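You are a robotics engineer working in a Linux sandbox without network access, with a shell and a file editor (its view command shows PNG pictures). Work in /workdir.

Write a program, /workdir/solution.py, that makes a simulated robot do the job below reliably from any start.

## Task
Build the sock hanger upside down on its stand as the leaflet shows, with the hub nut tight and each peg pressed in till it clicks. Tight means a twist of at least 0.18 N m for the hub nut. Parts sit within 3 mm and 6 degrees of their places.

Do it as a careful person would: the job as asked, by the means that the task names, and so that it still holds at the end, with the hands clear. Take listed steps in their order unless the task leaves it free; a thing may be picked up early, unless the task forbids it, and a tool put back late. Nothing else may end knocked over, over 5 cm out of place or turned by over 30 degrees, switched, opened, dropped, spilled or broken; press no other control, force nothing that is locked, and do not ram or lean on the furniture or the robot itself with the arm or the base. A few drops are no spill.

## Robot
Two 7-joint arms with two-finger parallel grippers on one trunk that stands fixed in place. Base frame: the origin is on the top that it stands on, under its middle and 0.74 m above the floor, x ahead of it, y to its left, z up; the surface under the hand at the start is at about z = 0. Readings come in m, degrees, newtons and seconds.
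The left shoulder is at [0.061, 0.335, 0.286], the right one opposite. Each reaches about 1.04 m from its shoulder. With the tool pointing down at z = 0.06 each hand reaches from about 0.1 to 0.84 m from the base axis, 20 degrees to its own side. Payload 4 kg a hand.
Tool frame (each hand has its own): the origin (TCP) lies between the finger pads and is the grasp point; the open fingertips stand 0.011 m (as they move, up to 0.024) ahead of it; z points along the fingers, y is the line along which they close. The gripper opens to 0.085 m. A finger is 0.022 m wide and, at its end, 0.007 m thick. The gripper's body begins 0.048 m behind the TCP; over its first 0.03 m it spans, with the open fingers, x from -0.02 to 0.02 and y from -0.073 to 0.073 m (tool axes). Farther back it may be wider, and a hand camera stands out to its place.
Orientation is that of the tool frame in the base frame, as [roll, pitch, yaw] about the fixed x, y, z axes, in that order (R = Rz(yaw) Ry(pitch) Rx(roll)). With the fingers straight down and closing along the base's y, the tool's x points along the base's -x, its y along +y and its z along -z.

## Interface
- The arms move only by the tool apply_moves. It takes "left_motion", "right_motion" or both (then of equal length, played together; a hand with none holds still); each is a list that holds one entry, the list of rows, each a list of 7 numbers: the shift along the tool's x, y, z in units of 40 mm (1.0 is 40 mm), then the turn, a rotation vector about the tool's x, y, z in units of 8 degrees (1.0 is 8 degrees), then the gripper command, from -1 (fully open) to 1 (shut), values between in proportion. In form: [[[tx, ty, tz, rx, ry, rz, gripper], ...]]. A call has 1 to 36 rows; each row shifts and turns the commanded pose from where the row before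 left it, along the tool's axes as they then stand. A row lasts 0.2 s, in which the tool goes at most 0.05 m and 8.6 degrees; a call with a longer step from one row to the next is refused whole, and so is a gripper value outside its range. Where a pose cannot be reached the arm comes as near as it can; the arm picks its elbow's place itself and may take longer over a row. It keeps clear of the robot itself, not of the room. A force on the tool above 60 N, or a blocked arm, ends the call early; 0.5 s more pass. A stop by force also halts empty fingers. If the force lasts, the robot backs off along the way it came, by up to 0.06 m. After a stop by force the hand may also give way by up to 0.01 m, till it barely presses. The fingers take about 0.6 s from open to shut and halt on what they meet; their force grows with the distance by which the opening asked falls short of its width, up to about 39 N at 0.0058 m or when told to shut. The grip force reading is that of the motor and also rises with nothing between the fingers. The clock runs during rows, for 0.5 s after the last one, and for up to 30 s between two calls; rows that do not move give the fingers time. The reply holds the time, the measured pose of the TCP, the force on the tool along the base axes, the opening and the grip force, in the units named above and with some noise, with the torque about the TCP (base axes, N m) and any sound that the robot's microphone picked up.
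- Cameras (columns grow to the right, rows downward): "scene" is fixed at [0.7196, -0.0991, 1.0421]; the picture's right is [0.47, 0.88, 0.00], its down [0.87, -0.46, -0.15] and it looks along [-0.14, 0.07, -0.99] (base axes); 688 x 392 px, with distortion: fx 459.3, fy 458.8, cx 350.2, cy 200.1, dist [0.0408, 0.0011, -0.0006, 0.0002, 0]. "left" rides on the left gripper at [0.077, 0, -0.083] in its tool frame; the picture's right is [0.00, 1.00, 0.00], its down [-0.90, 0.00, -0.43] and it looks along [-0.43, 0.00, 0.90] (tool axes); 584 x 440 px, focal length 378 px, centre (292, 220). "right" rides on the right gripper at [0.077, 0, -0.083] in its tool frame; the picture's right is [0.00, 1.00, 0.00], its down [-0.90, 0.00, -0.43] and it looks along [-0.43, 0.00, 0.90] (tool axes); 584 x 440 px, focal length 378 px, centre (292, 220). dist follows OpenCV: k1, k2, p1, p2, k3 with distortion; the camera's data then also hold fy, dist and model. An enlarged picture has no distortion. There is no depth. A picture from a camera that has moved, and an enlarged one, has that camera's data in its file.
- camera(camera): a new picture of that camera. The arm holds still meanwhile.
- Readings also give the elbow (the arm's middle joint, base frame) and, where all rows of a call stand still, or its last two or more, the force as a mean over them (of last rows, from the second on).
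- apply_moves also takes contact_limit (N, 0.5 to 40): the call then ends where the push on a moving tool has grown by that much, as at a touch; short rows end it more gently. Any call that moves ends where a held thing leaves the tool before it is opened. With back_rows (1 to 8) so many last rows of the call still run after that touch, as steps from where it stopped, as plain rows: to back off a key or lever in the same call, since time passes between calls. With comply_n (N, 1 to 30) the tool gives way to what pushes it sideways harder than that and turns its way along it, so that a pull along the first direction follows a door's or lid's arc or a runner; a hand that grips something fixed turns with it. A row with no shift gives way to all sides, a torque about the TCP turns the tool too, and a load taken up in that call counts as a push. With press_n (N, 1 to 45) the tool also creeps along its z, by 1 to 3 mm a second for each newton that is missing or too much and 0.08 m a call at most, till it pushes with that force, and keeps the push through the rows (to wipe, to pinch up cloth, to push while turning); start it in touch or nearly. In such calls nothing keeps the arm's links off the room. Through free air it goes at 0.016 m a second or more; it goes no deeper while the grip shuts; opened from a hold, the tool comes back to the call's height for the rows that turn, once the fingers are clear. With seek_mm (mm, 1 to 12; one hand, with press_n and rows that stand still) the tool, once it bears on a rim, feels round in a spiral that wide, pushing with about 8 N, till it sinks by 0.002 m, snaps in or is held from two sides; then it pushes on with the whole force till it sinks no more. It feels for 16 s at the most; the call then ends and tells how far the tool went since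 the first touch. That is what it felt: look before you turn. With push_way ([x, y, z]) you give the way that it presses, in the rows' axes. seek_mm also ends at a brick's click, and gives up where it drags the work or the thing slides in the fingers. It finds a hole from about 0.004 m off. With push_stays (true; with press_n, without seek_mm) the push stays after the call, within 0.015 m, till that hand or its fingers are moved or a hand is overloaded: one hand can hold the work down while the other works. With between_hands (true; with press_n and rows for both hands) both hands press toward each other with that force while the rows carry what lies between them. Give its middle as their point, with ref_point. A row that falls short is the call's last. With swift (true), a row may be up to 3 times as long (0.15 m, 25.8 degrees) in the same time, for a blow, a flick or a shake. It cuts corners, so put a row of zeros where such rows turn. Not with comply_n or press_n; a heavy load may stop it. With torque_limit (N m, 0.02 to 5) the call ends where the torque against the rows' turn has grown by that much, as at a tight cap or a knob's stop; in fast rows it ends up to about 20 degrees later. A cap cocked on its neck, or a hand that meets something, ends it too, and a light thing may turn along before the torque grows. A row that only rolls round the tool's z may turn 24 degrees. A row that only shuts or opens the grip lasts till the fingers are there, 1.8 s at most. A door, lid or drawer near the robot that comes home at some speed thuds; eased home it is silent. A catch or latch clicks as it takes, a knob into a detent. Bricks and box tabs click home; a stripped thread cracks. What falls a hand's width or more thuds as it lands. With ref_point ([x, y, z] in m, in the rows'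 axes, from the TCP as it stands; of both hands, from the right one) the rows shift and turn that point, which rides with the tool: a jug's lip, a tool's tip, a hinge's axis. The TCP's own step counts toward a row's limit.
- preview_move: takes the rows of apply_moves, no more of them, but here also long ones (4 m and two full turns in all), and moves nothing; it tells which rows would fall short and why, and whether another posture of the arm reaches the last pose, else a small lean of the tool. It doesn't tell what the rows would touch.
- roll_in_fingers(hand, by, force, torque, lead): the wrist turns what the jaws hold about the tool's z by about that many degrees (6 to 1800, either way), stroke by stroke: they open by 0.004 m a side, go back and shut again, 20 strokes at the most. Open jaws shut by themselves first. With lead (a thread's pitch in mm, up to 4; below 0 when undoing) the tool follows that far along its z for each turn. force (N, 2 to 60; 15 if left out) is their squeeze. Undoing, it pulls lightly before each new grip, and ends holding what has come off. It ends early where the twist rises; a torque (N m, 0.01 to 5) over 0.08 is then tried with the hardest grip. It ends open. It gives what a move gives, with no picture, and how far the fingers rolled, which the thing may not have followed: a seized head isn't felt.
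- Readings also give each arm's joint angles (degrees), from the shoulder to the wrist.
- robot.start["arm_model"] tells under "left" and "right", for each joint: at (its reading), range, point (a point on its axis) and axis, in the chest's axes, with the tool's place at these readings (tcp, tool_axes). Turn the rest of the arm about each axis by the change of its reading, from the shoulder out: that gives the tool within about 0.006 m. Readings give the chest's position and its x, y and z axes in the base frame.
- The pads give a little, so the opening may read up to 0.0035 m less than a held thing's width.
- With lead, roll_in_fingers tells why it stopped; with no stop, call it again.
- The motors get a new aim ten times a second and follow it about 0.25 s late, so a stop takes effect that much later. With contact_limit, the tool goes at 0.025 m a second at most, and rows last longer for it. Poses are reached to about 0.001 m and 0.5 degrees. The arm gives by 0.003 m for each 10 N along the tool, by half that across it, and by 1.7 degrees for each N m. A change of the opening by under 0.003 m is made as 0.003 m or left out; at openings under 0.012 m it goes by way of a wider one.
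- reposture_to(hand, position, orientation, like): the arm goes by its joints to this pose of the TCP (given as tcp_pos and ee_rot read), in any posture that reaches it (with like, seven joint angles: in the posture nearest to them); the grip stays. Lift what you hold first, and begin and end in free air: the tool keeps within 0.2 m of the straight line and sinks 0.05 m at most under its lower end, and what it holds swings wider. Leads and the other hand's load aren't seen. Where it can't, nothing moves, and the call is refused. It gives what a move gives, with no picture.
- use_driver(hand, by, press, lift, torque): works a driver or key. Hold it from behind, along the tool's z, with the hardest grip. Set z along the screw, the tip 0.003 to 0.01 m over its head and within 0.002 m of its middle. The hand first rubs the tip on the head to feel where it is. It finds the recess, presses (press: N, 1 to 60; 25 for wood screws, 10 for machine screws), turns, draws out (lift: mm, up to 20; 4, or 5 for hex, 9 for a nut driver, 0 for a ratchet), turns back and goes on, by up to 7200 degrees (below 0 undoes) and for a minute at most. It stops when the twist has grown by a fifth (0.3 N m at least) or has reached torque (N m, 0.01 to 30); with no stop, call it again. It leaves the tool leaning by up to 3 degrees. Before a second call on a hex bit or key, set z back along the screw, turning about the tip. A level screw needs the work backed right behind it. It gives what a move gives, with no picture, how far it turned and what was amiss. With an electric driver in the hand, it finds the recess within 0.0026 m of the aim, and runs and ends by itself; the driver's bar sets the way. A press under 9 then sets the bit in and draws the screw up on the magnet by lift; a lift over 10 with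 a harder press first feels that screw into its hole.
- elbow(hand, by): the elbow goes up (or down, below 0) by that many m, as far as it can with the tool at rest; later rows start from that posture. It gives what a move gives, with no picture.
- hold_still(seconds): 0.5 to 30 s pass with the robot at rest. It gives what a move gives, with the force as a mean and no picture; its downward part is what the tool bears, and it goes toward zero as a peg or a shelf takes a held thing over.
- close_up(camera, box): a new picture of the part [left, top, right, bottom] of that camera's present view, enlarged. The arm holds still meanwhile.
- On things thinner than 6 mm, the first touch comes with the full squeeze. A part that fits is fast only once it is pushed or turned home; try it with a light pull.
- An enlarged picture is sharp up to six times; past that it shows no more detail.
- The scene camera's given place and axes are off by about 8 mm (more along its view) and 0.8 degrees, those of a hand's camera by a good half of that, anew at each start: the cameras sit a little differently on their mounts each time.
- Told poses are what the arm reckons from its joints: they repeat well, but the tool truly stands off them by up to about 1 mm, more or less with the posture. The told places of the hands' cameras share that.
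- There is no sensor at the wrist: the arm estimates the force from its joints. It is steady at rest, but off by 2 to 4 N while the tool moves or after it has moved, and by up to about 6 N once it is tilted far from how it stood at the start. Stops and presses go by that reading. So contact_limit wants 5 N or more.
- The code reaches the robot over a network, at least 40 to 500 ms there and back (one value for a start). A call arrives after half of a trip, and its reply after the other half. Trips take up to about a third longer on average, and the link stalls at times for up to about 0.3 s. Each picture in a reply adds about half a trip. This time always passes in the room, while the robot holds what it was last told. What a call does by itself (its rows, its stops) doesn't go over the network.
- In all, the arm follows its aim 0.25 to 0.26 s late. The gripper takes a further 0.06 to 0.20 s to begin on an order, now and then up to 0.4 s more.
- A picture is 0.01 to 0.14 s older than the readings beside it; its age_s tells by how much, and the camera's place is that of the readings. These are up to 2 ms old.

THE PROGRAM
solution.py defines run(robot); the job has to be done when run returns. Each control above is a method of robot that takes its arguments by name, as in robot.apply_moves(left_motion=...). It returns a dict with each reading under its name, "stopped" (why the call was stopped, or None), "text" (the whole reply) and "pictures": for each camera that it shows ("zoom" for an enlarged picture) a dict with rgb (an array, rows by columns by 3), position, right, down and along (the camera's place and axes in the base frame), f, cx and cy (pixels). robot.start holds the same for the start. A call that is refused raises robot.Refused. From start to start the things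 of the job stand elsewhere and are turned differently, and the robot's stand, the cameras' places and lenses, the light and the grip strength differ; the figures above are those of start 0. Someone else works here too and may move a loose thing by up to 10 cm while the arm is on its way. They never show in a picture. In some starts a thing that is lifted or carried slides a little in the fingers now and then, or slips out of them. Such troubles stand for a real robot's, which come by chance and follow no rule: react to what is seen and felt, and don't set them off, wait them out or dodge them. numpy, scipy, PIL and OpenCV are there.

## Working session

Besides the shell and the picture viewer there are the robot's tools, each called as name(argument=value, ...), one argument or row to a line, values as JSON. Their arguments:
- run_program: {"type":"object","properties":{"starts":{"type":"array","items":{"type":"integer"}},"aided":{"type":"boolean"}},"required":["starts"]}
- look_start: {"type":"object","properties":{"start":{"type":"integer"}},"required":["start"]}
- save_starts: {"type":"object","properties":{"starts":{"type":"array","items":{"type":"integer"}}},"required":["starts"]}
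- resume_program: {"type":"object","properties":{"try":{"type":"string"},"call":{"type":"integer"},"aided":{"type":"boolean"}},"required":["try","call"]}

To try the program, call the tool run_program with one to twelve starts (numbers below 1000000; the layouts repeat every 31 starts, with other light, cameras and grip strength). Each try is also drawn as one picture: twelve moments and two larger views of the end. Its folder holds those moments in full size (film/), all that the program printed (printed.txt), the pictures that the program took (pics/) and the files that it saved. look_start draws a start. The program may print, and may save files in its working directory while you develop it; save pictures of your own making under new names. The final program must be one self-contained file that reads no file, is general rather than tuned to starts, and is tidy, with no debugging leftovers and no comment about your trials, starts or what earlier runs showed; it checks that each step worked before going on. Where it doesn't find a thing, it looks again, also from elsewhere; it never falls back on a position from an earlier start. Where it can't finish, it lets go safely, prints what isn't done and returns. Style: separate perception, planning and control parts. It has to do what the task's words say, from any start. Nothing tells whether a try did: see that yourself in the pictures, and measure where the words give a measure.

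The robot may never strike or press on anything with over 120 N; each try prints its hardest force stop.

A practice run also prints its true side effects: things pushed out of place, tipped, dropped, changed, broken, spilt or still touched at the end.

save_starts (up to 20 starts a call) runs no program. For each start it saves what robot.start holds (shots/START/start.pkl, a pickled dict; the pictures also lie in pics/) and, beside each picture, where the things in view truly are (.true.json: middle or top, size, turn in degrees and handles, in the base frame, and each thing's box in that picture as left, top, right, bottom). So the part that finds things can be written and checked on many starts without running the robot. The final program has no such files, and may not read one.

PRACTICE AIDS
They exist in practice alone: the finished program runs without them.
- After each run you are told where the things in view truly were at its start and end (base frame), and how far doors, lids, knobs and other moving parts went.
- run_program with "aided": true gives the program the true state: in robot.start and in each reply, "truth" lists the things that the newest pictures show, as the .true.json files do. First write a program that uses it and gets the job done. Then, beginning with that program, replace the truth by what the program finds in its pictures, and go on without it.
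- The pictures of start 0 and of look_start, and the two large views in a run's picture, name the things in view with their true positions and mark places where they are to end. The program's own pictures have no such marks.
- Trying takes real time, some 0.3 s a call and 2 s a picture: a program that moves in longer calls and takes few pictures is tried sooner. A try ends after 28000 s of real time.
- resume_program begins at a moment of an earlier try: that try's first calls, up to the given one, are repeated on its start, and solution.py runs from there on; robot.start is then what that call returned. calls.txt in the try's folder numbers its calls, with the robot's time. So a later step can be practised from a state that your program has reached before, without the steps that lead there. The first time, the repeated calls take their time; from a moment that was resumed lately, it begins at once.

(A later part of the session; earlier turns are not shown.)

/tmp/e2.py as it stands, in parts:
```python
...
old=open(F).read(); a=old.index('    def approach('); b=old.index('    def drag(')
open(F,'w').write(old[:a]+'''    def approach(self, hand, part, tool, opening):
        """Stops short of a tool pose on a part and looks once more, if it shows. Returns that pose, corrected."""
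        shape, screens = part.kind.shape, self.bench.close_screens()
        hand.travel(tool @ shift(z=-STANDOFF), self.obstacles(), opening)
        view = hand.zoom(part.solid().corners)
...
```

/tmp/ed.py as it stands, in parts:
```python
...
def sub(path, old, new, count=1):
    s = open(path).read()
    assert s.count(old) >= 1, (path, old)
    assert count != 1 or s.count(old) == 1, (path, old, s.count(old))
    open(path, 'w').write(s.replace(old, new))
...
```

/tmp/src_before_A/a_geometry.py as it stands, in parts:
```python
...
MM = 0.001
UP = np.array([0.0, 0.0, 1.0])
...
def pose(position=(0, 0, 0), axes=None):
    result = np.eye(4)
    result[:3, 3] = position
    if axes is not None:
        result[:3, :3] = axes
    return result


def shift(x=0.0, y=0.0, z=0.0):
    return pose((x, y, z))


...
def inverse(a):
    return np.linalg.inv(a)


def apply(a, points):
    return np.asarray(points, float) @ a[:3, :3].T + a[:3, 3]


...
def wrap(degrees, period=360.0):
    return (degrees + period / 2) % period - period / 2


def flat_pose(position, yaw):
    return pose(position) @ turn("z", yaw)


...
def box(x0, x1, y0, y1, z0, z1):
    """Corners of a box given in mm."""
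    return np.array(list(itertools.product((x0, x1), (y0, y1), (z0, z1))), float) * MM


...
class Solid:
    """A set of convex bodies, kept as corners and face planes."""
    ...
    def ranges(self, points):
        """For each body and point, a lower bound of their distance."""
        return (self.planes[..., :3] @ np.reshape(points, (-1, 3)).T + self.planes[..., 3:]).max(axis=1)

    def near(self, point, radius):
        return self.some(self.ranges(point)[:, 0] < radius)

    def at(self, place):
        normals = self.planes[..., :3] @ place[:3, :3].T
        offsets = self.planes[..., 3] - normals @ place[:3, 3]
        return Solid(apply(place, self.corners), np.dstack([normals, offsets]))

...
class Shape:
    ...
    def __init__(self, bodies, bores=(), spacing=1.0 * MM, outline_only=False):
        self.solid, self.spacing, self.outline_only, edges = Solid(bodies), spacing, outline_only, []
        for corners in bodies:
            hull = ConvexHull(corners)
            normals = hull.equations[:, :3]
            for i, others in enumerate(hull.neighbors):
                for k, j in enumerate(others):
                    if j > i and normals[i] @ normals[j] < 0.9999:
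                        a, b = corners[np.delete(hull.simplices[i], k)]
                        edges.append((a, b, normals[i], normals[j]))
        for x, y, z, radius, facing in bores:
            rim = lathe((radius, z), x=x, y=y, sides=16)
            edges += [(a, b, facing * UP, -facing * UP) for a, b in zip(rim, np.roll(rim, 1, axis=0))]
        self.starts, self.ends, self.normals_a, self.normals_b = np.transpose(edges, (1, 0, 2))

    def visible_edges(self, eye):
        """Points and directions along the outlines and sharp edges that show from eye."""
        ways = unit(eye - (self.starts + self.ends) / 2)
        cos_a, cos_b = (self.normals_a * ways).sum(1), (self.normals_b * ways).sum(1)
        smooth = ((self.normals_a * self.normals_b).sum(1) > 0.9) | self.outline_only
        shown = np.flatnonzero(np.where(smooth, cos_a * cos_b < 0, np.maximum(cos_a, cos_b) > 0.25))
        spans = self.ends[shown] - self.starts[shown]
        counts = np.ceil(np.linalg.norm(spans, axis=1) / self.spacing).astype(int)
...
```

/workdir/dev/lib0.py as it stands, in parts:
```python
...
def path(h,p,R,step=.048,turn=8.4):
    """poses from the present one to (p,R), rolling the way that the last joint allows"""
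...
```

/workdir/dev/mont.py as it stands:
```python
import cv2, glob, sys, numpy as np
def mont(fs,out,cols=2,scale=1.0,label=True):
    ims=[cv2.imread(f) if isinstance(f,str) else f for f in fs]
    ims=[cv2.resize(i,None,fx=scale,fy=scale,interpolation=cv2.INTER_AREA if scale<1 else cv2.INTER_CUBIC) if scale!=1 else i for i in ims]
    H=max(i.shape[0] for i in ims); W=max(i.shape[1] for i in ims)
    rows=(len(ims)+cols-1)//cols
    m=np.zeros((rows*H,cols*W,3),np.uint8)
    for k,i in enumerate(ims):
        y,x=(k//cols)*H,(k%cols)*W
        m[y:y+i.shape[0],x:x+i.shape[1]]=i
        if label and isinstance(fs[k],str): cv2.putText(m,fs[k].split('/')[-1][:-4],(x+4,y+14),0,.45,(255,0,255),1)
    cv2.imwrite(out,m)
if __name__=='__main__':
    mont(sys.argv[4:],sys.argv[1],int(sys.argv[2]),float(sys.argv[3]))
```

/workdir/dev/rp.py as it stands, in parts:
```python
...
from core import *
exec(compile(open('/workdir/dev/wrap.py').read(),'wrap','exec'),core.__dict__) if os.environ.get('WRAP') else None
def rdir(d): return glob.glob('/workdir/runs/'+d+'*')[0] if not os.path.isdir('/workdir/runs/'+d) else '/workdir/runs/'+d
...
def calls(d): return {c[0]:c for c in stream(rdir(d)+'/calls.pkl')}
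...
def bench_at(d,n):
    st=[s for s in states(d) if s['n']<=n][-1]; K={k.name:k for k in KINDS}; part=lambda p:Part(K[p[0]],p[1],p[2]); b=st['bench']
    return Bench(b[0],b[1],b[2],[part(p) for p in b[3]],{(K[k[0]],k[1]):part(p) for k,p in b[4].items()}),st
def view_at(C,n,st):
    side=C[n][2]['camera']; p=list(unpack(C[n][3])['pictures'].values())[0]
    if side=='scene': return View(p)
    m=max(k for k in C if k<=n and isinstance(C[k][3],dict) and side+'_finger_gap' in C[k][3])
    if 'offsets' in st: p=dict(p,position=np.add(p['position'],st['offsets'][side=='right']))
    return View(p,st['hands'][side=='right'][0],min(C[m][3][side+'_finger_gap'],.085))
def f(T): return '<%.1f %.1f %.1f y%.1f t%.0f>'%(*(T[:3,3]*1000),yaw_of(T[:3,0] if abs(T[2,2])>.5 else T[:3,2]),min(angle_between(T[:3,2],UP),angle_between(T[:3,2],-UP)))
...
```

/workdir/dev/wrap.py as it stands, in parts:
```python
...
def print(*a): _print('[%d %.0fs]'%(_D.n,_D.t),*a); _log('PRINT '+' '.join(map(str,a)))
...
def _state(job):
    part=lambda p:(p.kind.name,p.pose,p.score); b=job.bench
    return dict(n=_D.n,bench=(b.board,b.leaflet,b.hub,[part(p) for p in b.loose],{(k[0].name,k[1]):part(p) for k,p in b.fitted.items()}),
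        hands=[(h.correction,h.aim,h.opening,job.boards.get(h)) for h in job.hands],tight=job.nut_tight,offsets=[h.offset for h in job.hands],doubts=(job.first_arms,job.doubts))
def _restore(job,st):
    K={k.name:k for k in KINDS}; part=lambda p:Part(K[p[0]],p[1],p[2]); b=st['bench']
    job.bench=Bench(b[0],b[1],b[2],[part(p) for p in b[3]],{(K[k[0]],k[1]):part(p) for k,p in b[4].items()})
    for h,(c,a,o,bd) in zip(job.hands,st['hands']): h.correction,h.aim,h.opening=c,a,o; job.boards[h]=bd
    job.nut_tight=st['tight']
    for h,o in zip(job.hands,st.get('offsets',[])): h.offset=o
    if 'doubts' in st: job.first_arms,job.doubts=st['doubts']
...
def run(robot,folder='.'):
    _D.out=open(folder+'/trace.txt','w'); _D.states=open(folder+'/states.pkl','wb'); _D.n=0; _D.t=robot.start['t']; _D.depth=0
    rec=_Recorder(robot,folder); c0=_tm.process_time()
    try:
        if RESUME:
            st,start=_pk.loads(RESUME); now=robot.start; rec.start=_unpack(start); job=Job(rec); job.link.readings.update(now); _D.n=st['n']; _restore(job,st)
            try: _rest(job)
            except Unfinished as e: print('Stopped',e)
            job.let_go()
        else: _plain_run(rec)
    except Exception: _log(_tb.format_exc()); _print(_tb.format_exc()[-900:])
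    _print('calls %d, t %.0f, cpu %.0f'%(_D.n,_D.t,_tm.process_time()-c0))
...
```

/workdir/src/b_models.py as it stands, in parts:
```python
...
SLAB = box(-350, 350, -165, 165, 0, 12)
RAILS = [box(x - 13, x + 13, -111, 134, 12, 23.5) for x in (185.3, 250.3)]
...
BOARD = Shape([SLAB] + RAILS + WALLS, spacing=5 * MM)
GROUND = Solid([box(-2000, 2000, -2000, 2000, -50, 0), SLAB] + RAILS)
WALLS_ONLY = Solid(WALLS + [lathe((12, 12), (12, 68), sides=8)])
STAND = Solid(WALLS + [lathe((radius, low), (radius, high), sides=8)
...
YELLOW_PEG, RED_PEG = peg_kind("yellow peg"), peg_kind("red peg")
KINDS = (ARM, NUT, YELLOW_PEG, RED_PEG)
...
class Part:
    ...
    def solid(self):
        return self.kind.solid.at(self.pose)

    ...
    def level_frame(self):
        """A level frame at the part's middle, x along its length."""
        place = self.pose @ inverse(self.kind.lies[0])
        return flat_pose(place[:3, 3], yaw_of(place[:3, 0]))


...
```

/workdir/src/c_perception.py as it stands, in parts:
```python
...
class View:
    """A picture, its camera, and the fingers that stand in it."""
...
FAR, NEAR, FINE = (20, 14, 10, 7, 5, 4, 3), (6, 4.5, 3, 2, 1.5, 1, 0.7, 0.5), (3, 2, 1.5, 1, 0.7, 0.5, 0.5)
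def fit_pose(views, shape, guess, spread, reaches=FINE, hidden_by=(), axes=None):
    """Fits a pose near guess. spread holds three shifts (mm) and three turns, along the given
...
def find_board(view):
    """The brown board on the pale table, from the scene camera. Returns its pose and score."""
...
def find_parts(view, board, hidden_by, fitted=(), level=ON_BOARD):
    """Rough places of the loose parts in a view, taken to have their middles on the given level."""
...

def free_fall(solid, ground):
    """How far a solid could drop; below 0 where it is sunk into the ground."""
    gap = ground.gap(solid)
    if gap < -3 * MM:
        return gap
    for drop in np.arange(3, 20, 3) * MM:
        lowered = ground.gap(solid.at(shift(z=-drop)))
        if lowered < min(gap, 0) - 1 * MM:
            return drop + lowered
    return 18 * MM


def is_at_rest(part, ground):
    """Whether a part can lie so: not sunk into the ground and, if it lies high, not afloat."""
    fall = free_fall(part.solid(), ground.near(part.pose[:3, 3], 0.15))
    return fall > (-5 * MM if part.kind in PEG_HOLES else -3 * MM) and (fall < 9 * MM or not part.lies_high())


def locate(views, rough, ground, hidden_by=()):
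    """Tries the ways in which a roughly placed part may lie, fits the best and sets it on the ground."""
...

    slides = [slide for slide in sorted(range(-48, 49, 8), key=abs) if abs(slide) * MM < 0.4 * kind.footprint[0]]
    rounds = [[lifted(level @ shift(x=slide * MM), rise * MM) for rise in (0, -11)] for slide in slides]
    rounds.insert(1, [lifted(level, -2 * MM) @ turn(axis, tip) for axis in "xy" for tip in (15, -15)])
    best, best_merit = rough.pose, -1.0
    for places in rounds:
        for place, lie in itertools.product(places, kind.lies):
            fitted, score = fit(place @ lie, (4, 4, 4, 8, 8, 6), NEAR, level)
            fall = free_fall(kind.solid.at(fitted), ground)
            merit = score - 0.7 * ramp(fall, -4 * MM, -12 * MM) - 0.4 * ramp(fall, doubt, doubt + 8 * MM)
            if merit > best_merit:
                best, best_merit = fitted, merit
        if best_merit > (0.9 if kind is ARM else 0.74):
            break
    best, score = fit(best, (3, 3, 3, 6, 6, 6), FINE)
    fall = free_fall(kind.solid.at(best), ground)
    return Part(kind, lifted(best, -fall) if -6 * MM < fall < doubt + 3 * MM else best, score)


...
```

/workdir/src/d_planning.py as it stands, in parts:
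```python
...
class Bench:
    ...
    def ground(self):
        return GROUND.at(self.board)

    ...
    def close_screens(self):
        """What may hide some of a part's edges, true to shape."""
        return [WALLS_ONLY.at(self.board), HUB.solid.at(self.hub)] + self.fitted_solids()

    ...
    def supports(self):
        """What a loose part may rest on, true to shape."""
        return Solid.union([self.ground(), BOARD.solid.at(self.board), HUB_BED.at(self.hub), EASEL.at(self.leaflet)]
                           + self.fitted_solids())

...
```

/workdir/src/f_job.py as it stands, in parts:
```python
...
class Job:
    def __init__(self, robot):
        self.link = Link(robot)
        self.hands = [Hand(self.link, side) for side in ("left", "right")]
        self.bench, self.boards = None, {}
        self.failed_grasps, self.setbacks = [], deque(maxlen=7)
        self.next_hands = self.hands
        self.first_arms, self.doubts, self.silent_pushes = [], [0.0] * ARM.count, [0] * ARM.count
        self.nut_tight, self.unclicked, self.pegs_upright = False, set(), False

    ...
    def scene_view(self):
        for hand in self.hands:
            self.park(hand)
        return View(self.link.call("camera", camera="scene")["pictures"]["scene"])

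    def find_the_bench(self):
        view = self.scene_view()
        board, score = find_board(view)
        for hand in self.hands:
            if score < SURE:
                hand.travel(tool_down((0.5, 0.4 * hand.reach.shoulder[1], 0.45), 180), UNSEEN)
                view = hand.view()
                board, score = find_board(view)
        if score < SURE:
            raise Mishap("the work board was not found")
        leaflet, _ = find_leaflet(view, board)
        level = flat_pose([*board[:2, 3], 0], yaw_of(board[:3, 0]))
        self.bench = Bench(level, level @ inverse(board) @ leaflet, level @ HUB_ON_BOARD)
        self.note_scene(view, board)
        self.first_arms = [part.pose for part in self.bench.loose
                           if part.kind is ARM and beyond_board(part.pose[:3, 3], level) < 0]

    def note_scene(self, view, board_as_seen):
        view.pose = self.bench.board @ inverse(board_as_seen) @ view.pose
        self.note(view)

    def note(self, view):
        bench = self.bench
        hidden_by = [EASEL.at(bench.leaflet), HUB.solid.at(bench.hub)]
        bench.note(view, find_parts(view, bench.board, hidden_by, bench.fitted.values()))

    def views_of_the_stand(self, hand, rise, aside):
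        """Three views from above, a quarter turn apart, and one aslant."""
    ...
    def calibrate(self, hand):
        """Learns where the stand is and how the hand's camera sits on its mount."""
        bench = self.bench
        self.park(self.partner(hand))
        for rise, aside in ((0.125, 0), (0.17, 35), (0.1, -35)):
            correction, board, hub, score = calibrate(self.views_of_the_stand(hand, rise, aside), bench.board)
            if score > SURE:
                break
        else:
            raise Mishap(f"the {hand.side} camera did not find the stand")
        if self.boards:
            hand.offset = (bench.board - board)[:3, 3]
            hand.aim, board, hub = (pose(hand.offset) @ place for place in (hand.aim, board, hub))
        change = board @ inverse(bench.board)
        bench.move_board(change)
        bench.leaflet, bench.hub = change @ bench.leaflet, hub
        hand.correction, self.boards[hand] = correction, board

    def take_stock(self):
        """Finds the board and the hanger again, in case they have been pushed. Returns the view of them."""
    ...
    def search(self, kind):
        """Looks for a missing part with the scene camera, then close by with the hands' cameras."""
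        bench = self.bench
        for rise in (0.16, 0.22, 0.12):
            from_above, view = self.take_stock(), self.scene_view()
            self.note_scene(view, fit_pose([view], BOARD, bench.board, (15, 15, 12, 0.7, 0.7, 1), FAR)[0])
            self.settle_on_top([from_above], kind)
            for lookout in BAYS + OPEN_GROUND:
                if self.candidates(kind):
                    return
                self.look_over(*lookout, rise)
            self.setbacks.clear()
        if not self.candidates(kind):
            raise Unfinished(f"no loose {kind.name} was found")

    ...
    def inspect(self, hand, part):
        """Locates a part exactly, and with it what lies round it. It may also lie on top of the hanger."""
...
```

```bash
cd /workdir; cat > /tmp/e1.py <<'E'
exec(open('/tmp/ed.py').read())
A='/workdir/src/a_geometry.py'
sub(A,'''        self.starts, self.ends, self.normals_a, self.normals_b = np.transpose(edges, (1, 0, 2))
''','''        self.starts, self.ends, self.normals_a, self.normals_b = np.transpose(edges, (1, 0, 2))
        along_edges = [np.linspace(a, b, int(np.linalg.norm(b - a) / (4 * MM)) + 2) for a, b, *_ in edges]
        self.points = np.unique(np.vstack(along_edges).round(5), axis=0)

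    def gap(self, place, other):
        """Its distance, at a place, from a solid; closer to the truth than Solid.gap where edges cross."""
        return float(min(other.ranges(apply(place, self.points)).min(initial=np.inf),
                         self.solid.ranges(apply(inverse(place), other.corners)).min(initial=np.inf)))
''')
sub(B,'''GROUND = Solid([box(-2000, 2000, -2000, 2000, -50, 0), SLAB] + RAILS)
''','''GROUND = Solid([box(-2000, 2000, -2000, 2000, -50, 0)]
               + [np.vstack([body, body - 50 * MM * UP]) for body in [SLAB] + RAILS])
''')
sub(C,'''def free_fall(solid, ground):
    """How far a solid could drop; below 0 where it is sunk into the ground."""
    gap = ground.gap(solid)
''','''def free_fall(shape, place, ground):
    """How far a shape could drop from a place; below 0 where it is sunk into the ground."""
    gap = shape.gap(place, ground)
''')
sub(C,'''        lowered = ground.gap(solid.at(shift(z=-drop)))
''','''        lowered = shape.gap(shift(z=-drop) @ place, ground)
''')
sub(C,'''free_fall(part.solid(), ground.near(part.pose[:3, 3], 0.15))''','''free_fall(part.kind.shape, part.pose, ground.near(part.pose[:3, 3], 0.15))''')
sub(C,'''free_fall(kind.solid.at(fitted), ground)''','''free_fall(kind.shape, fitted, ground)''')
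sub(C,'''free_fall(kind.solid.at(best), ground)''','''free_fall(kind.shape, best, ground)''')
sub(F,'''        self.bench, self.boards = None, {}
''','''        self.bench, self.boards, self.scene_camera = None, {}, None
''')
sub(F,'''        view = self.scene_view()
        board, score = find_board(view)
''','''        view = scene = self.scene_view()
        board, score = find_board(view)
''')
sub(F,'''        self.note_scene(view, board)
        self.first_arms''','''        view.pose = level @ inverse(board) @ view.pose
        self.scene_camera = scene.pose
        self.note(view)
        self.first_arms''')
sub(F,'''    def note_scene(self, view, board_as_seen):
        view.pose = self.bench.board @ inverse(board_as_seen) @ view.pose
        self.note(view)

''','')
sub(F,'''        bench.leaflet, bench.hub = change @ bench.leaflet, hub
''','''        bench.leaflet, bench.hub, self.scene_camera = change @ bench.leaflet, hub, change @ self.scene_camera
''')
sub(F,'''        bench = self.bench
        for rise in (0.16, 0.22, 0.12):
            from_above, view = self.take_stock(), self.scene_view()
            self.note_scene(view, fit_pose([view], BOARD, bench.board, (15, 15, 12, 0.7, 0.7, 1), FAR)[0])
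''','''        for rise in (0.16, 0.22, 0.12):
            from_above, view = self.take_stock(), self.scene_view()
            view.pose = self.scene_camera
            self.note(view)
''')
W='/workdir/dev/wrap.py'
sub(W,"tight=job.nut_tight,","tight=job.nut_tight,scene=job.scene_camera,")
sub(W,"    job.nut_tight=st['tight']\n","    job.nut_tight=st['tight']; job.scene_camera=st.get('scene',View(job.link.robot.start['pictures']['scene']).pose)\n")
E
cp -r src /tmp/src_before_e1; python /tmp/e1.py; cat dev/core.py | head -40; cat /tmp/ontop.py; dev/tr 025_start22 104 132 170 | grep -v ' # [LR] mv'
```

```text
import os; os.environ.setdefault('OMP_NUM_THREADS','1')
import glob, json, pickle, sys, time
for _f in sorted(glob.glob('/workdir/src/*.py')):
    exec(compile(open(_f).read(),_f,'exec'))
sys.path.insert(0,'/workdir/dev')
from mont import mont
np.set_printoptions(precision=3,suppress=True,linewidth=200)
def load(d): return pickle.load(open('/workdir/runs/'+d+'/log.pkl','rb'))
def shot(i): return pickle.load(open('/workdir/shots/%d/start.pkl'%i,'rb'))
def truth(i): return json.load(open('/workdir/shots/%d/pics/000_scene.true.json'%i))['things']
def true_board(T):
    t=[t for t in T if 'board' in t['name']][0]; return flat_pose(t['centre'][:2]+[0],t['yaw'])
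def true_leaflet(T):
    t=[t for t in T if 'leaflet' in t['name']][0]; return flat_pose(t['centre'][:2]+[0],t['yaw'])@shift(y=-.0965)
def img(v): return np.clip(v.tones[:,:,::-1],0,255).astype(np.uint8).copy()
def draw(v,shape,W,im=None,col=(0,255,0),hidden_by=()):
    im=img(v) if im is None else im
    for u in Sight(v,shape,hidden_by).lay_out(inverse(v.pose)@W).round().astype(int): im[u[1],u[0]]=col
    return im
def draw_solid(v,solid,im,col=(255,0,255)):
    for c in v.project(solid.corners): cv2.polylines(im,[cv2.convexHull(np.clip(c,-1e4,1e4).astype(np.int32))],True,col,1)
    return im
COL={ARM:(255,255,0),NUT:(255,255,255),YELLOW_PEG:(0,255,255),RED_PEG:(0,0,255)}
def draw_parts(v,parts,im):
    for p in parts:
        l,w=p.kind.footprint
        u=v.project(apply(p.pose,[(l/2,w/2,0),(-l/2,w/2,0),(-l/2,-w/2,0),(l/2,-w/2,0)])).round().astype(np.int32)
        cv2.polylines(im,[u],True,COL[p.kind],1); cv2.putText(im,'%d'%(p.score*100),tuple(map(int,u[0])),0,.4,(0,255,0),1)
    return im
def tool_of(r,n): return pose(r[n+'_tcp_pos'],Rotation.from_euler('xyz',r[n+'_ee_rot'],degrees=True).as_matrix())
import sys; sys.path.insert(0,'/workdir/dev')
from rp import *
def trial(d,n,hubyaw,idx,high,level_xy=None):
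    C=calls(d); bench,st=bench_at(d,n); side=C[n][2]['camera']
    views=[view_at(C,n,st),view_at(C,n+1,st)]
    bench.board=st['hands'][side=='right'][3]
    hub=flat_pose(bench.board[:3,3]+STAND_TOP*UP,hubyaw); bench.move_hanger(hub@inverse(bench.hub))
    bench.fitted.pop((ARM,idx),None); bench.loose=[]
    job=Job.__new__(Job); job.bench=bench; job.setbacks=[]
    bench.suspect(ARM,bench.seat(ARM,idx)); part=bench.loose[0]
    if not high: part.pose=shift(z=-.071)@part.pose
    def home_in(hand,part): job.note(views[0]); return views[0],part.level_frame()
    job.home_in=home_in
    class H: zoom=staticmethod(lambda *a:views[1])
    t=time.time()
    try: r=job.inspect(H,part); r='loose '+f(r.pose)+' %.2f'%r.score
    except Mishap as e: r=str(e)
    print(d,n,'high' if high else 'low',r,'| fitted:',f(bench.fitted[ARM,idx].pose) if (ARM,idx) in bench.fitted else None,'| loose',[(p.kind.name,f(p.pose)) for p in bench.loose if spacing_on_plan(p.pose,hub)<.15],'%.1fs'%(time.time()-t),flush=True)
print(len(HUB.starts))
for high in (1,0):
    trial('024_start18',150,130,2,high); trial('024_start18',341,134.5,2,high)
    for n in (488,500,512): trial('024_start16',n,130 if n==488 else 134,2,high)
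104 170.9 # close_up left box=(0, 0, 573, 432)
104 170.9 fit_pose -> (<550.8 -63.2 83.8 y-50.1 t1>, 0.9339)
104 170.9 lay_arm -> True
104 170.9 PRINT Fitted arm 3 of 4.
104 170.9 fit (arm, 3)
105 174.2 inspect (right, arm<681.3 -171.5 19.7 y101.9 t0> s0.82)
107 177.4 # camera right
107 177.4 fit_pose -> (<505.4 -9.2 0.5 y90.0 t0>, 0.7314)
107 177.4 find_parts -> (arm<681.3 -171.3 19.5 y102.0 t0> s0.84)
108 177.4 # close_up right box=(110, 48, 463, 315)
108 177.4 locate -> arm<681.0 -172.9 12.2 y-78.8 t22> s0.90
108 177.4 PRINT Trying again: no loose arm lies where one was expected.
108 177.4 fit (arm, 3)
108 177.4 search (arm)
108 177.4 take_stock ()
110 188.6 # camera right
110 188.6 fit_pose -> (<506.2 -9.3 0.3 y90.0 t0>, 0.8292)
110 188.6 take_stock -> 
112 191.7 # camera scene
112 191.7 fit_pose -> (<514.9 -3.5 7.5 y89.4 t1>, 0.4981)
112 191.7 find_parts -> (15)
112 191.7 find_parts -> (arm<646.2 -125.1 90.1 y102.0 t0> s0.54, yellow<611.9 34.9 90.2 y-96.0 t87> s0.76)
112 191.7 inspect (right, arm<682.2 -197.1 19.1 y102.0 t0> s0.81)
114 196.0 # camera right
114 196.0 fit_pose -> (<505.7 -9.2 0.3 y89.9 t0>, 0.715)
114 196.0 find_parts -> (arm<681.5 -171.4 19.3 y101.9 t0> s0.86)
115 196.0 # close_up right box=(109, 48, 463, 314)
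115 196.0 locate -> arm<689.0 -213.3 13.3 y101.1 t22> s0.62
115 196.0 PRINT Trying again: no loose arm lies where one was expected.
115 196.0 fit (arm, 3)
116 206.6 inspect (left, arm<432.1 -87.2 19.1 y-144.0 t0> s0.72)
118 210.4 # camera left
118 210.4 fit_pose -> (<505.7 -9.1 0.4 y90.1 t0>, 0.8681)
118 210.4 find_parts -> ()
119 210.4 # close_up left box=(109, 51, 452, 309)
119 210.4 locate -> arm<432.2 -88.5 16.6 y132.9 t73> s0.41
119 210.4 locate -> arm<428.5 41.8 23.0 y44.7 t88> s0.42
119 210.4 find_parts -> ()
119 210.4 PRINT Trying again: no loose arm lies where one was expected.
119 210.4 fit (arm, 3)
119 210.4 search (arm)
119 210.4 take_stock ()
121 226.6 # camera left
121 226.6 fit_pose -> (<506.5 -8.8 0.4 y90.1 t0>, 0.8812)
121 226.6 take_stock -> 
123 230.0 # camera scene
123 230.0 fit_pose -> (<515.0 -3.5 7.5 y89.4 t1>, 0.5007)
123 230.0 find_parts -> (14)
123 230.0 find_parts -> (arm<294.0 -58.7 90.4 y114.0 t0> s0.38, yellow<568.1 92.5 90.5 y150.0 t87> s0.67, yellow<250.0 -89.1 90.5 y-168.0 t87> s0.37, red<447.4 101.4 90.5
123 230.0 inspect (right, arm<432.0 -86.6 19.4 y-144.0 t0> s0.73)
125 234.4 # camera right
125 234.4 fit_pose -> (<506.2 -8.8 0.4 y89.9 t0>, 0.8438)
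125 234.4 find_parts -> ()
126 234.4 # close_up right box=(105, 42, 461, 311)
126 234.4 locate -> arm<425.7 -86.3 8.7 y-146.9 t2> s0.24
126 234.4 locate -> arm<450.2 19.8 23.7 y45.2 t87> s0.42
126 234.4 find_parts -> ()
126 234.4 PRINT Trying again: no loose arm lies where one was expected.
126 234.4 fit (arm, 3)
127 250.5 inspect (left, arm<682.1 -196.4 19.4 y102.0 t0> s0.81)
129 254.9 # camera left
129 254.9 fit_pose -> (<505.3 -8.9 0.3 y90.0 t0>, 0.671)
129 254.9 find_parts -> (arm<681.2 -170.9 19.3 y102.0 t0> s0.82)
130 254.9 # close_up left box=(103, 49, 469, 325)
130 254.9 locate -> hub nut<699.1 -311.5 0.6 y89.8 t0> s0.21
130 254.9 locate -> arm<680.1 -172.9 18.2 y-78.5 t22> s0.82
130 254.9 inspect -> arm<680.1 -172.9 18.2 y-78.5 t22> s0.82
130 254.9 pick (left, arm<680.1 -172.9 18.2 y-78.5 t22> s0.82)
130 254.9 plan_grasp -> Grasp(<674.5 -140.1 40.3 y-77.3 t22> o34 w20 c8.6)
130 254.9 approach (left, arm<680.1 -172.9 18.2 y-78.5 t22> s0.82, <674.5 -140.1 40.3 y-77.3 t22>, 0.034)
132 267.7 # close_up left box=(33, 0, 529, 373)
132 267.7 fit_pose -> (<681.4 -172.3 18.2 y-78.9 t22>, 0.5643)
```

```bash
cd /workdir; cat > /tmp/reinspect.py <<'E'
import sys,re; sys.path.insert(0,'/workdir/dev')
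from rp import *
K={k.name:k for k in KINDS}
for d in sys.argv[1:]:
    C=calls(d); lines=open(rdir(d)+'/trace.txt').read().splitlines()
    for i,l in enumerate(lines):
        m=re.search(r'inspect \((\w+), ([a-z ]+)<(\S+) (\S+) (\S+) y(\S+) t',l)
        if not m: continue
        n0=int(l.split()[0]); res=None
        for l2 in lines[i+1:]:
            if '# close_up' in l2 and res is None: n=int(l2.split()[0]); res=''
            if 'inspect ->' in l2 or 'PRINT' in l2: old=l2.split(None,2)[2].strip(); break
        if res is None: continue
        bench,st=bench_at(d,n0); side=m.group(1); kind=K[m.group(2)]
        views=[view_at(C,n-1,st),view_at(C,n,st)]
        bench.board=st['hands'][side=='right'][3]
        job=Job.__new__(Job); job.bench=bench; job.setbacks=[]
        part=Part(kind,flat_pose(np.array([float(m.group(k)) for k in (3,4,5)])*MM,float(m.group(6)))@kind.lies[0])
        def home_in(hand,part): job.note(views[0]); return views[0],part.level_frame()
        job.home_in=home_in
        class H: zoom=staticmethod(lambda *a:views[1])
        t=time.time()
        try: r=job.inspect(H,part); r=f(r.pose)+' s%.2f'%r.score
        except Mishap as e: r=str(e)
        print(d,n,kind.name,r,'  || old',old.replace('inspect -> ',''),'%.1fs'%(time.time()-t),flush=True)
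E
(python /tmp/reinspect.py 025_start22 025_start20 025_start18 > /tmp/ri1.txt 2>&1 &) ; python /tmp/reinspect.py 025_start21 025_start23 > /tmp/ri2.txt 2>&1; python /tmp/ontop.py; cat /tmp/ri1.txt /tmp/ri2.txt | cut -c5-170
```

```text
492
024_start18 150 high no loose arm lies where one was expected | fitted: <551.3 33.4 83.2 y-50.5 t0> | loose [('yellow peg', '<503.3 222.5 20.3 y-96.2 t87>')] 2.7s
024_start18 341 high no loose arm lies where one was expected | fitted: <553.3 36.2 83.2 y-46.7 t0> | loose [('yellow peg', '<503.3 222.5 20.3 y-96.2 t87>')] 2.5s
024_start16 488 high no loose arm lies where one was expected | fitted: <554.1 -160.8 80.1 y-45.9 t0> | loose [('hub nut', '<504.2 9.3 11.1 y89.8 t0>'), ('yellow peg', '<391.8 -102.5 17.2 y-174.2 t87>'), ('yellow peg', '<503.7 -175.9 17.9 y89.4 t89>')] 3.5s
024_start16 500 high loose <556.2 -158.7 80.4 y-45.4 t3> 0.96 | fitted: None | loose [('yellow peg', '<375.8 -100.0 17.2 y173.8 t87>'), ('arm', '<556.2 -158.7 80.4 y-45.4 t3>'), ('yellow peg', '<503.2 -175.7 17.9 y89.4 t89>')] 4.5s
024_start16 512 high no loose arm lies where one was expected | fitted: <561.2 -153.5 80.1 y-37.8 t0> | loose [('hub nut', '<506.2 9.3 11.1 y89.8 t0>'), ('yellow peg', '<391.8 -104.3 17.2 y179.8 t87>'), ('yellow peg', '<503.7 -175.8 17.7 y89.2 t88>')] 10.9s
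024_start18 150 low loose <519.8 62.0 23.5 y39.6 t89> 0.72 | fitted: None | loose [('yellow peg', '<503.3 222.5 20.3 y-96.2 t87>'), ('arm', '<519.8 62.0 23.5 y39.6 t89>')] 15.2s
024_start18 341 low no loose arm lies where one was expected | fitted: <553.3 36.2 83.2 y-46.7 t0> | loose [('yellow peg', '<503.3 222.5 20.3 y-96.2 t87>')] 9.7s
024_start16 488 low loose <569.3 -190.9 21.8 y-136.2 t87> 0.65 | fitted: None | loose [('hub nut', '<504.2 9.3 11.1 y89.8 t0>'), ('yellow peg', '<391.8 -102.5 17.2 y-174.2 t87>'), ('yellow peg', '<503.7 -175.9 17.9 y89.4 t89>'), ('arm', '<569.3 -190.9 21.8 y-136.2 t87>')] 8.6s
024_start16 500 low loose <556.2 -158.7 80.4 y-45.4 t3> 0.96 | fitted: None | loose [('yellow peg', '<375.8 -100.0 17.2 y173.8 t87>'), ('yellow peg', '<503.2 -175.7 17.9 y89.4 t89>'), ('arm', '<556.2 -158.7 80.4 y-45.4 t3>')] 11.5s
024_start16 512 low loose <554.8 -160.0 21.7 y-135.1 t90> 0.79 | fitted: None | loose [('hub nut', '<506.2 9.3 11.1 y89.8 t0>'), ('yellow peg', '<391.8 -104.3 17.2 y179.8 t87>'), ('arm', '<554.8 -160.0 21.7 y-135.1 t90>'), ('yellow peg', '<503.7 -175.8 17.7 y89.2 t88>')] 8.6s
start22 23 red peg <414.6 125.7 20.1 y98.8 t86> s0.85   || old red peg<414.6 125.6 20.3 y98.8 t86> s0.85 5.5s
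start22 45 arm <499.4 -250.3 18.8 y90.6 t0> s0.99   || old arm<499.4 -250.4 18.6 y90.6 t0> s0.99 10.0s
start22 65 arm <460.3 -218.0 19.6 y90.0 t1> s1.00   || old arm<460.3 -218.0 19.7 y90.0 t1> s1.00 2.0s
start22 86 arm <376.8 -266.5 19.0 y-9.3 t0> s0.99   || old arm<376.8 -266.5 18.9 y-9.3 t0> s0.99 1.5s
start22 108 arm <680.9 -172.4 13.7 y-78.8 t22> s0.90   || old PRINT Trying again: no loose arm lies where one was expected. 8.4s
start22 115 arm <680.9 -171.9 14.9 y-78.9 t21> s0.91   || old PRINT Trying again: no loose arm lies where one was expected. 1.4s
start22 119 arm no loose arm lies where one was expected   || old PRINT Trying again: no loose arm lies where one was expected. 1.6s
start22 126 arm no loose arm lies where one was expected   || old PRINT Trying again: no loose arm lies where one was expected. 1.7s
start22 130 arm <680.5 -172.4 16.1 y-78.5 t22> s0.82   || old arm<680.1 -172.9 18.2 y-78.5 t22> s0.82 9.2s
start22 146 arm <608.1 -208.0 18.8 y-45.6 t0> s1.00   || old arm<608.2 -208.1 18.5 y-45.6 t0> s1.00 1.6s
start22 168 hub nut <486.4 108.7 12.4 y90.1 t0> s0.70   || old hub nut<486.5 108.7 12.7 y90.0 t0> s0.70 13.0s
start22 218 red peg <414.6 125.6 19.8 y98.6 t88> s0.79   || old red peg<414.6 125.7 20.2 y98.6 t88> s0.79 1.6s
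start22 222 yellow peg <571.4 114.3 19.5 y-31.4 t86> s0.79   || old yellow peg<571.4 114.2 19.7 y-31.4 t86> s0.79 1.7s
start22 233 yellow peg <558.6 304.1 19.8 y-47.4 t88> s0.77   || old yellow peg<558.5 304.1 20.1 y-47.4 t88> s0.77 8.3s
start22 263 yellow peg <614.7 309.6 19.8 y-120.2 t88> s0.75   || old yellow peg<614.7 309.5 19.9 y-120.2 t88> s0.75 1.5s
start22 294 yellow peg <635.3 28.2 19.6 y86.6 t87> s0.72   || old yellow peg<635.3 28.2 19.7 y86.6 t87> s0.72 7.7s
start22 324 yellow peg <572.0 113.9 20.0 y-32.0 t88> s0.74   || old yellow peg<572.0 114.0 20.2 y-32.0 t88> s0.74 1.7s
start22 332 yellow peg <499.5 119.3 20.3 y-30.2 t89> s0.84   || old yellow peg<499.5 119.3 20.6 y-30.2 t89> s0.85 1.8s
start22 364 red peg <508.7 316.4 19.5 y-10.8 t87> s0.78   || old red peg<508.9 316.4 20.1 y-10.8 t87> s0.79 1.7s
start22 395 red peg <414.5 125.3 19.5 y98.8 t87> s0.79   || old red peg<414.5 125.4 19.7 y98.8 t87> s0.79 1.7s
start22 425 red peg <665.2 96.9 19.4 y-138.9 t85> s0.90   || old red peg<665.4 97.1 20.1 y-138.9 t85> s0.90 1.6s
start22 454 red peg <405.6 268.5 19.8 y-177.4 t88> s0.88   || old red peg<405.8 268.5 20.4 y-177.4 t88> s0.87 1.7s
start20 24 red peg <463.1 76.8 18.7 y121.3 t87> s0.89   || old red peg<463.1 76.8 18.8 y121.3 t87> s0.89 4.9s
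start20 40 yellow peg <406.1 88.4 19.0 y-134.7 t88> s0.84   || old yellow peg<406.1 88.5 19.4 y-134.7 t88> s0.83 1.4s
start20 56 red peg <608.8 83.9 18.8 y-91.6 t87> s0.82   || old red peg<608.8 83.8 18.9 y-91.6 t87> s0.82 2.0s
start20 79 yellow peg <558.7 134.0 19.2 y163.9 t88> s0.93   || old yellow peg<558.9 134.0 19.6 y163.9 t88> s0.92 1.5s
start20 95 arm <582.3 -176.5 18.2 y102.3 t1> s1.00   || old arm<582.4 -176.6 17.9 y102.3 t1> s1.00 20.7s
start20 117 arm <468.8 -135.7 17.8 y-90.5 t0> s0.99   || old arm<468.8 -135.6 17.6 y-90.5 t0> s0.99 1.6s
start20 135 arm <513.9 -294.8 18.5 y105.4 t3> s0.98   || old arm<513.9 -294.7 18.2 y105.4 t3> s0.98 2.3s
start20 153 arm <397.1 -284.2 18.1 y147.1 t0> s1.00   || old arm<397.1 -284.2 17.9 y147.1 t0> s1.00 1.7s
start20 175 hub nut <658.2 -156.4 11.7 y90.1 t0> s0.73   || old hub nut<658.2 -156.4 11.9 y90.1 t0> s0.73 3.7s
start20 233 yellow peg <558.4 134.2 19.1 y163.6 t88> s0.88   || old yellow peg<558.5 134.2 19.2 y163.6 t88> s0.88 2.6s
start20 277 yellow peg <387.3 -11.0 19.0 y-44.6 t86> s0.87   || old yellow peg<387.3 -11.1 19.2 y-44.6 t86> s0.87 1.6s
start20 309 yellow peg <629.0 200.4 19.1 y80.5 t88> s0.88   || old yellow peg<629.0 200.4 19.3 y80.5 t88> s0.88 1.8s
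start20 337 yellow peg <408.5 211.4 19.1 y-0.1 t88> s0.87   || old yellow peg<408.5 211.3 19.4 y-0.1 t87> s0.85 1.5s
start20 366 red peg <508.5 93.7 19.4 y89.3 t89> s0.82   || old red peg<508.5 93.7 19.3 y89.3 t89> s0.82 1.6s
start20 397 red peg <495.6 284.5 18.9 y170.8 t87> s0.92   || old red peg<495.8 284.5 19.3 y170.8 t87> s0.92 1.9s
start20 428 red peg <624.6 -10.3 19.2 y-134.2 t86> s0.80   || old red peg<624.6 -10.3 19.0 y-134.2 t86> s0.79 5.1s
start20 458 red peg <365.3 301.2 18.9 y12.3 t87> s0.82   || old red peg<365.4 301.2 19.1 y12.3 t87> s0.82 1.9s
start18 23 yellow peg <418.6 144.6 20.0 y126.9 t87> s0.88   || old yellow peg<418.7 144.5 20.3 y126.9 t87> s0.88 1.7s
start18 36 yellow peg <419.4 72.0 20.2 y124.2 t87> s0.90   || old yellow peg<419.4 72.0 20.2 y124.2 t87> s0.90 1.6s
start18 51 red peg <579.3 245.0 20.2 y165.3 t87> s0.88   || old red peg<579.4 245.0 20.4 y165.3 t87> s0.88 2.2s
start18 83 arm <369.2 -26.5 19.9 y-98.3 t1> s0.99   || old arm<369.2 -26.5 19.9 y-98.3 t1> s0.99 2.2s
start18 104 arm <469.3 -24.7 19.1 y-168.1 t0> s0.98   || old arm<469.2 -24.7 19.0 y-168.1 t0> s0.98 12.0s
start18 136 arm <513.4 -123.9 19.1 y96.4 t0> s1.00   || old arm<513.4 -124.1 18.7 y96.4 t0> s1.00 2.5s
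start18 154 arm <625.3 -123.4 19.3 y8.1 t1> s0.99   || old arm<625.3 -123.4 19.4 y8.1 t1> s0.99 1.7s
start18 174 hub nut <651.4 228.5 13.1 y90.3 t0> s0.80   || old hub nut<651.5 228.5 13.4 y90.3 t0> s0.80 1.6s
start18 229 yellow peg <506.3 227.3 20.2 y79.8 t87> s0.80   || old yellow peg<506.3 227.3 20.2 y79.8 t87> s0.80 1.7s
start18 262 yellow peg <382.5 88.9 20.2 y179.9 t87> s0.83   || old yellow peg<382.4 88.9 20.5 y179.9 t87> s0.83 1.9s
start18 293 yellow peg <687.2 305.7 14.9 y157.2 t72> s0.89   || old yellow peg<688.9 304.6 20.4 y157.3 t71> s0.92 1.7s
start18 323 yellow peg <432.0 309.9 20.5 y1.0 t88> s0.85   || old yellow peg<432.0 309.9 20.6 y1.0 t88> s0.85 1.7s
start18 338 yellow peg <383.6 87.6 20.4 y-90.3 t88> s0.89   || old yellow peg<383.6 87.7 20.6 y-90.3 t88> s0.89 1.7s
start18 368 red peg <520.8 434.8 20.0 y-26.5 t87> s0.77   || old red peg<520.9 434.7 20.3 y-26.5 t87> s0.77 1.8s
start18 401 red peg <572.1 380.7 20.6 y147.9 t89> s0.89   || old red peg<572.2 380.6 21.0 y147.9 t89> s0.88 1.6s
start18 434 red peg <623.0 88.4 20.2 y179.8 t86> s0.92   || old red peg<623.0 88.4 20.3 y179.8 t86> s0.92 2.0s
start18 465 red peg <364.1 397.1 20.6 y-19.8 t88> s0.80   || old red peg<364.2 397.1 20.7 y-19.8 t88> s0.80 1.8s
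start21 24 yellow peg <397.2 -81.5 20.1 y76.7 t88> s0.90   || old yellow peg<397.2 -81.6 20.2 y76.7 t88> s0.90 1.4s
start21 37 yellow peg <602.7 6.4 20.2 y10.8 t88> s0.90   || old yellow peg<602.7 6.4 20.3 y10.8 t88> s0.89 1.4s
start21 51 yellow peg <438.2 109.8 19.7 y29.3 t87> s0.76   || old yellow peg<438.4 109.9 20.4 y29.3 t87> s0.76 1.6s
start21 73 arm <597.2 -157.3 18.6 y66.9 t0> s1.00   || old arm<597.2 -157.2 18.7 y66.9 t0> s1.00 4.8s
start21 91 arm <655.8 -186.9 19.1 y-87.8 t1> s1.00   || old arm<655.8 -187.0 19.3 y-87.8 t1> s1.00 9.0s
start21 112 arm <555.4 -300.8 19.2 y75.9 t1> s1.00   || old arm<555.4 -300.9 19.1 y75.9 t1> s1.00 2.4s
start21 130 arm <472.2 -254.9 19.1 y-100.6 t1> s1.00   || old arm<472.2 -255.0 19.0 y-100.6 t1> s1.00 2.4s
start21 151 hub nut <522.8 -133.7 12.8 y89.9 t0> s0.70   || old hub nut<522.8 -133.7 12.7 y89.9 t0> s0.70 3.6s
start21 198 yellow peg <438.0 109.5 22.8 y29.5 t85> s0.77   || old yellow peg<438.5 109.7 20.3 y29.5 t86> s0.77 2.5s
start21 201 yellow peg <607.9 -8.4 19.9 y0.3 t88> s0.77   || old yellow peg<608.1 -8.4 20.3 y0.3 t88> s0.78 1.9s
start21 213 yellow peg <438.9 109.7 19.7 y29.6 t87> s0.80   || old yellow peg<438.9 109.9 20.2 y29.7 t87> s0.78 1.5s
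start21 244 yellow peg <608.3 -8.5 19.9 y0.0 t88> s0.76   || old yellow peg<608.4 -8.5 20.2 y0.0 t88> s0.76 2.2s
start21 250 yellow peg <660.4 -65.4 20.0 y-21.3 t86> s0.83   || old yellow peg<660.4 -65.4 20.0 y-21.3 t86> s0.83 1.6s
start21 292 yellow peg <403.8 -186.2 19.9 y89.7 t86> s0.93   || old yellow peg<403.8 -186.2 20.0 y89.7 t86> s0.93 7.0s
start21 325 yellow peg <615.9 50.1 19.8 y-4.9 t87> s0.80   || old yellow peg<616.1 50.1 20.2 y-4.9 t87> s0.80 1.6s
start21 359 red peg <657.9 202.4 19.8 y-142.3 t87> s0.88   || old red peg<657.9 202.5 19.9 y-142.3 t87> s0.88 1.6s
start21 391 red peg <595.6 285.3 20.0 y136.6 t88> s0.88   || old red peg<595.6 285.3 20.0 y136.6 t88> s0.88 1.6s
start21 423 red peg <430.9 268.6 20.0 y3.0 t88> s0.79   || old red peg<431.0 268.6 20.4 y3.0 t88> s0.78 3.7s
start21 453 red peg <392.5 301.6 20.4 y150.1 t89> s0.83   || old red peg<392.6 301.6 20.5 y150.1 t88> s0.84 1.7s
start23 24 hub nut <376.7 -16.4 12.7 y90.2 t0> s0.76   || old hub nut<376.7 -16.4 12.7 y90.2 t0> s0.76 1.6s
start23 42 yellow peg <417.0 114.2 19.8 y86.2 t86> s0.85   || old yellow peg<417.0 114.3 20.1 y86.2 t86> s0.85 2.3s
start23 57 yellow peg <424.7 59.6 19.9 y-138.2 t86> s0.88   || old yellow peg<424.7 59.5 19.8 y-138.2 t86> s0.88 1.6s
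start23 74 red peg <609.4 200.3 20.1 y-172.0 t88> s0.82   || old red peg<609.6 200.3 20.5 y-172.0 t88> s0.82 1.5s
start23 88 yellow peg <495.0 237.6 19.8 y154.3 t87> s0.84   || old yellow peg<495.2 237.6 20.2 y154.3 t87> s0.84 1.6s
start23 111 arm <459.4 -84.9 18.8 y59.3 t0> s0.99   || old arm<459.4 -84.8 19.2 y59.3 t0> s0.99 13.8s
start23 129 arm <652.0 -102.4 18.8 y-38.1 t1> s0.99   || old arm<652.1 -102.5 19.1 y-38.1 t1> s0.99 11.5s
start23 149 arm <652.5 40.2 19.4 y-95.0 t1> s0.99   || old arm<652.5 40.3 19.7 y-95.0 t1> s0.99 1.6s
start23 169 arm <439.1 -177.7 19.2 y-173.9 t1> s0.99   || old arm<439.2 -177.7 19.3 y-173.9 t1> s0.99 10.6s
start23 190 hub nut <385.6 -71.0 12.7 y89.9 t0> s0.80   || old hub nut<385.6 -71.0 12.7 y89.9 t0> s0.80 1.5s
start23 238 yellow peg <495.5 237.5 19.6 y154.3 t87> s0.84   || old yellow peg<495.5 237.5 19.7 y154.3 t87> s0.84 1.6s
start23 249 yellow peg <655.9 289.1 20.1 y38.7 t86> s0.77   || old yellow peg<655.9 289.1 20.2 y38.7 t86> s0.77 2.4s
start23 280 yellow peg <383.4 89.1 19.9 y-179.9 t88> s0.80   || old yellow peg<383.3 89.1 20.2 y-179.9 t88> s0.79 1.7s
start23 310 yellow peg <495.3 237.4 19.6 y154.3 t87> s0.82   || old yellow peg<495.3 237.4 19.7 y154.3 t87> s0.82 1.7s
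start23 327 yellow peg <506.9 186.4 20.7 y-89.7 t90> s0.85   || old yellow peg<506.9 186.3 20.3 y-89.7 t90> s0.85 1.7s
start23 358 yellow peg <548.6 -135.4 19.8 y-44.8 t86> s0.91   || old yellow peg<548.6 -135.5 19.6 y-44.8 t86> s0.91 1.6s
start23 388 red peg <623.9 228.5 20.1 y-179.9 t88> s0.82   || old red peg<624.0 228.5 20.4 y-179.9 t88> s0.82 1.7s
start23 420 red peg <590.7 393.7 20.3 y-161.1 t89> s0.91   || old red peg<590.9 393.8 20.9 y-161.1 t89> s0.91 1.6s
start23 451 red peg <475.7 393.4 20.0 y-50.2 t88> s0.82   || old red peg<475.7 393.3 20.3 y-50.2 t88> s0.81 1.7s
start23 482 red peg <345.2 344.5 19.8 y-108.3 t86> s0.91   || old red peg<345.2 344.5 19.9 y-108.3 t86> s0.90 1.7s
```

```bash
cd /workdir; mv src /tmp/src_new; cp -r /tmp/src_before_e1 src; python /tmp/ontop.py | cut -c1-130; rm -r src; mv /tmp/src_new src
cat > /tmp/dbg.py <<'E'
import sys; sys.path.insert(0,'/workdir/dev')
import core
from rp import *
ff=core.free_fall
def spy(shape,place,ground):
    r=ff(shape,place,ground); print(f(place),'fall %.1f'%(r*1e3),[round(shape.gap(shift(z=-d*MM)@place,ground)*1e3,1) for d in (0,3,6,9,12)]); return r
core.free_fall=spy
d='025_start21'; C=calls(d); bench,st=bench_at(d,196); side=C[198][2]['camera']
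views=[view_at(C,197,st),view_at(C,198,st)]; bench.board=st['hands'][side=='right'][3]
rough=[p for p in find_parts(views[0],bench.board,[]) if p.kind is YELLOW_PEG and abs(p.pose[1,3]-.11)<.03]
print(f(locate(views,rough[0],bench.supports(),bench.close_screens()).pose))
E
python /tmp/dbg.py
```

```text
492
024_start18 150 high no loose arm lies where one was expected | fitted: <551.3 33.4 83.2 y-50.5 t0> | loose [('yellow peg', '<503.
024_start18 341 high no loose arm lies where one was expected | fitted: <553.3 36.2 83.2 y-46.7 t0> | loose [('yellow peg', '<503.
024_start16 488 high no loose arm lies where one was expected | fitted: <554.2 -160.9 80.1 y-45.9 t0> | loose [('hub nut', '<504.2
024_start16 500 high loose <556.3 -158.8 80.7 y-45.4 t3> 0.96 | fitted: None | loose [('yellow peg', '<375.8 -100.0 17.2 y173.8 t8
024_start16 512 high no loose arm lies where one was expected | fitted: <561.3 -153.6 80.1 y-37.8 t0> | loose [('hub nut', '<506.2
024_start18 150 low no loose arm lies where one was expected | fitted: <551.3 33.4 83.2 y-50.5 t0> | loose [('yellow peg', '<503.3
024_start18 341 low no loose arm lies where one was expected | fitted: <553.3 36.2 83.2 y-46.7 t0> | loose [('yellow peg', '<503.3
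024_start16 488 low loose <569.3 -190.9 21.8 y-136.2 t87> 0.65 | fitted: None | loose [('hub nut', '<504.2 9.3 11.1 y89.8 t0>'), (
024_start16 500 low loose <556.3 -158.8 80.7 y-45.4 t3> 0.96 | fitted: None | loose [('yellow peg', '<375.8 -100.0 17.2 y173.8 t87
024_start16 512 low no loose arm lies where one was expected | fitted: <561.3 -153.6 80.1 y-37.8 t0> | loose [('hub nut', '<506.2 
<431.3 105.8 22.6 y-150.4 t83> fall -1.2 [-1.2, -4.2, -7.2, -10.2, -13.2]
<429.4 105.5 19.3 y-153.5 t90> fall -1.4 [-1.4, -4.4, -7.4, -10.4, -13.4]
<438.9 109.9 24.1 y29.4 t83> fall 2.7 [2.7, -0.3, -3.3, -6.3, -9.3]
<434.0 107.1 19.5 y27.2 t86> fall -2.9 [-2.9, -5.9, -8.9, -11.9, -14.9]
<427.7 103.7 8.8 y-148.5 t88> fall -13.0 [-13.0, -16.0, -19.0, -22.0, -25.0]
<427.0 103.9 8.0 y-153.4 t90> fall -12.9 [-12.9, -15.9, -18.9, -21.9, -24.9]
<432.8 107.2 9.2 y28.4 t87> fall -10.7 [-10.7, -13.7, -16.7, -19.7, -22.7]
<429.3 104.9 9.0 y26.9 t90> fall -11.9 [-11.9, -14.9, -17.9, -20.9, -23.9]
<431.6 104.9 22.2 y-149.8 t83> fall -1.6 [-1.6, -4.6, -7.6, -10.6, -13.6]
<429.4 102.7 16.1 y-153.4 t88> fall -4.8 [-4.8, -7.8, -10.8, -13.8, -16.8]
<437.7 109.2 22.3 y29.5 t81> fall 0.5 [0.5, -2.5, -5.5, -8.5, -11.5]
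<434.3 105.7 17.6 y32.2 t85> fall -5.2 [-5.2, -8.2, -11.2, -14.2, -17.2]
<430.5 106.4 22.1 y-150.8 t83> fall -1.7 [-1.7, -4.7, -7.7, -10.7, -13.7]
<427.7 106.0 16.4 y-147.2 t89> fall -4.4 [-4.4, -7.4, -10.4, -13.4, -16.4]
<437.5 109.4 22.0 y29.4 t82> fall 0.3 [0.3, -2.7, -5.7, -8.7, -11.7]
<433.7 108.8 16.4 y26.8 t89> fall -4.2 [-4.2, -7.2, -10.2, -13.2, -16.2]
<430.4 105.3 20.8 y-150.4 t74> fall -6.4 [-6.4, -9.4, -12.4, -15.4, -18.4]
<429.9 104.8 16.6 y-147.8 t78> fall -9.1 [-9.1, -12.1, -15.1, -18.1, -21.1]
<433.3 107.0 20.0 y29.9 t72> fall -6.1 [-6.1, -9.1, -12.1, -15.1, -18.1]
<431.7 106.7 19.1 y32.7 t78> fall -6.5 [-6.5, -9.5, -12.5, -15.5, -18.5]
<429.3 105.0 18.1 y-149.1 t70> fall -8.7 [-8.7, -11.7, -14.7, -17.7, -20.7]
<428.7 105.2 17.6 y-153.9 t72> fall -11.3 [-11.3, -14.3, -17.3, -20.3, -23.3]
<437.5 109.3 21.6 y29.5 t84> fall -1.9 [-1.9, -4.9, -7.9, -10.9, -13.9]
<434.8 107.8 16.1 y27.9 t75> fall -10.7 [-10.7, -13.7, -16.7, -19.7, -22.7]
<438.4 109.7 23.8 y29.5 t85> fall 1.0 [1.0, -2.0, -5.0, -8.0, -11.0]
<438.0 109.5 22.8 y29.5 t85>
```

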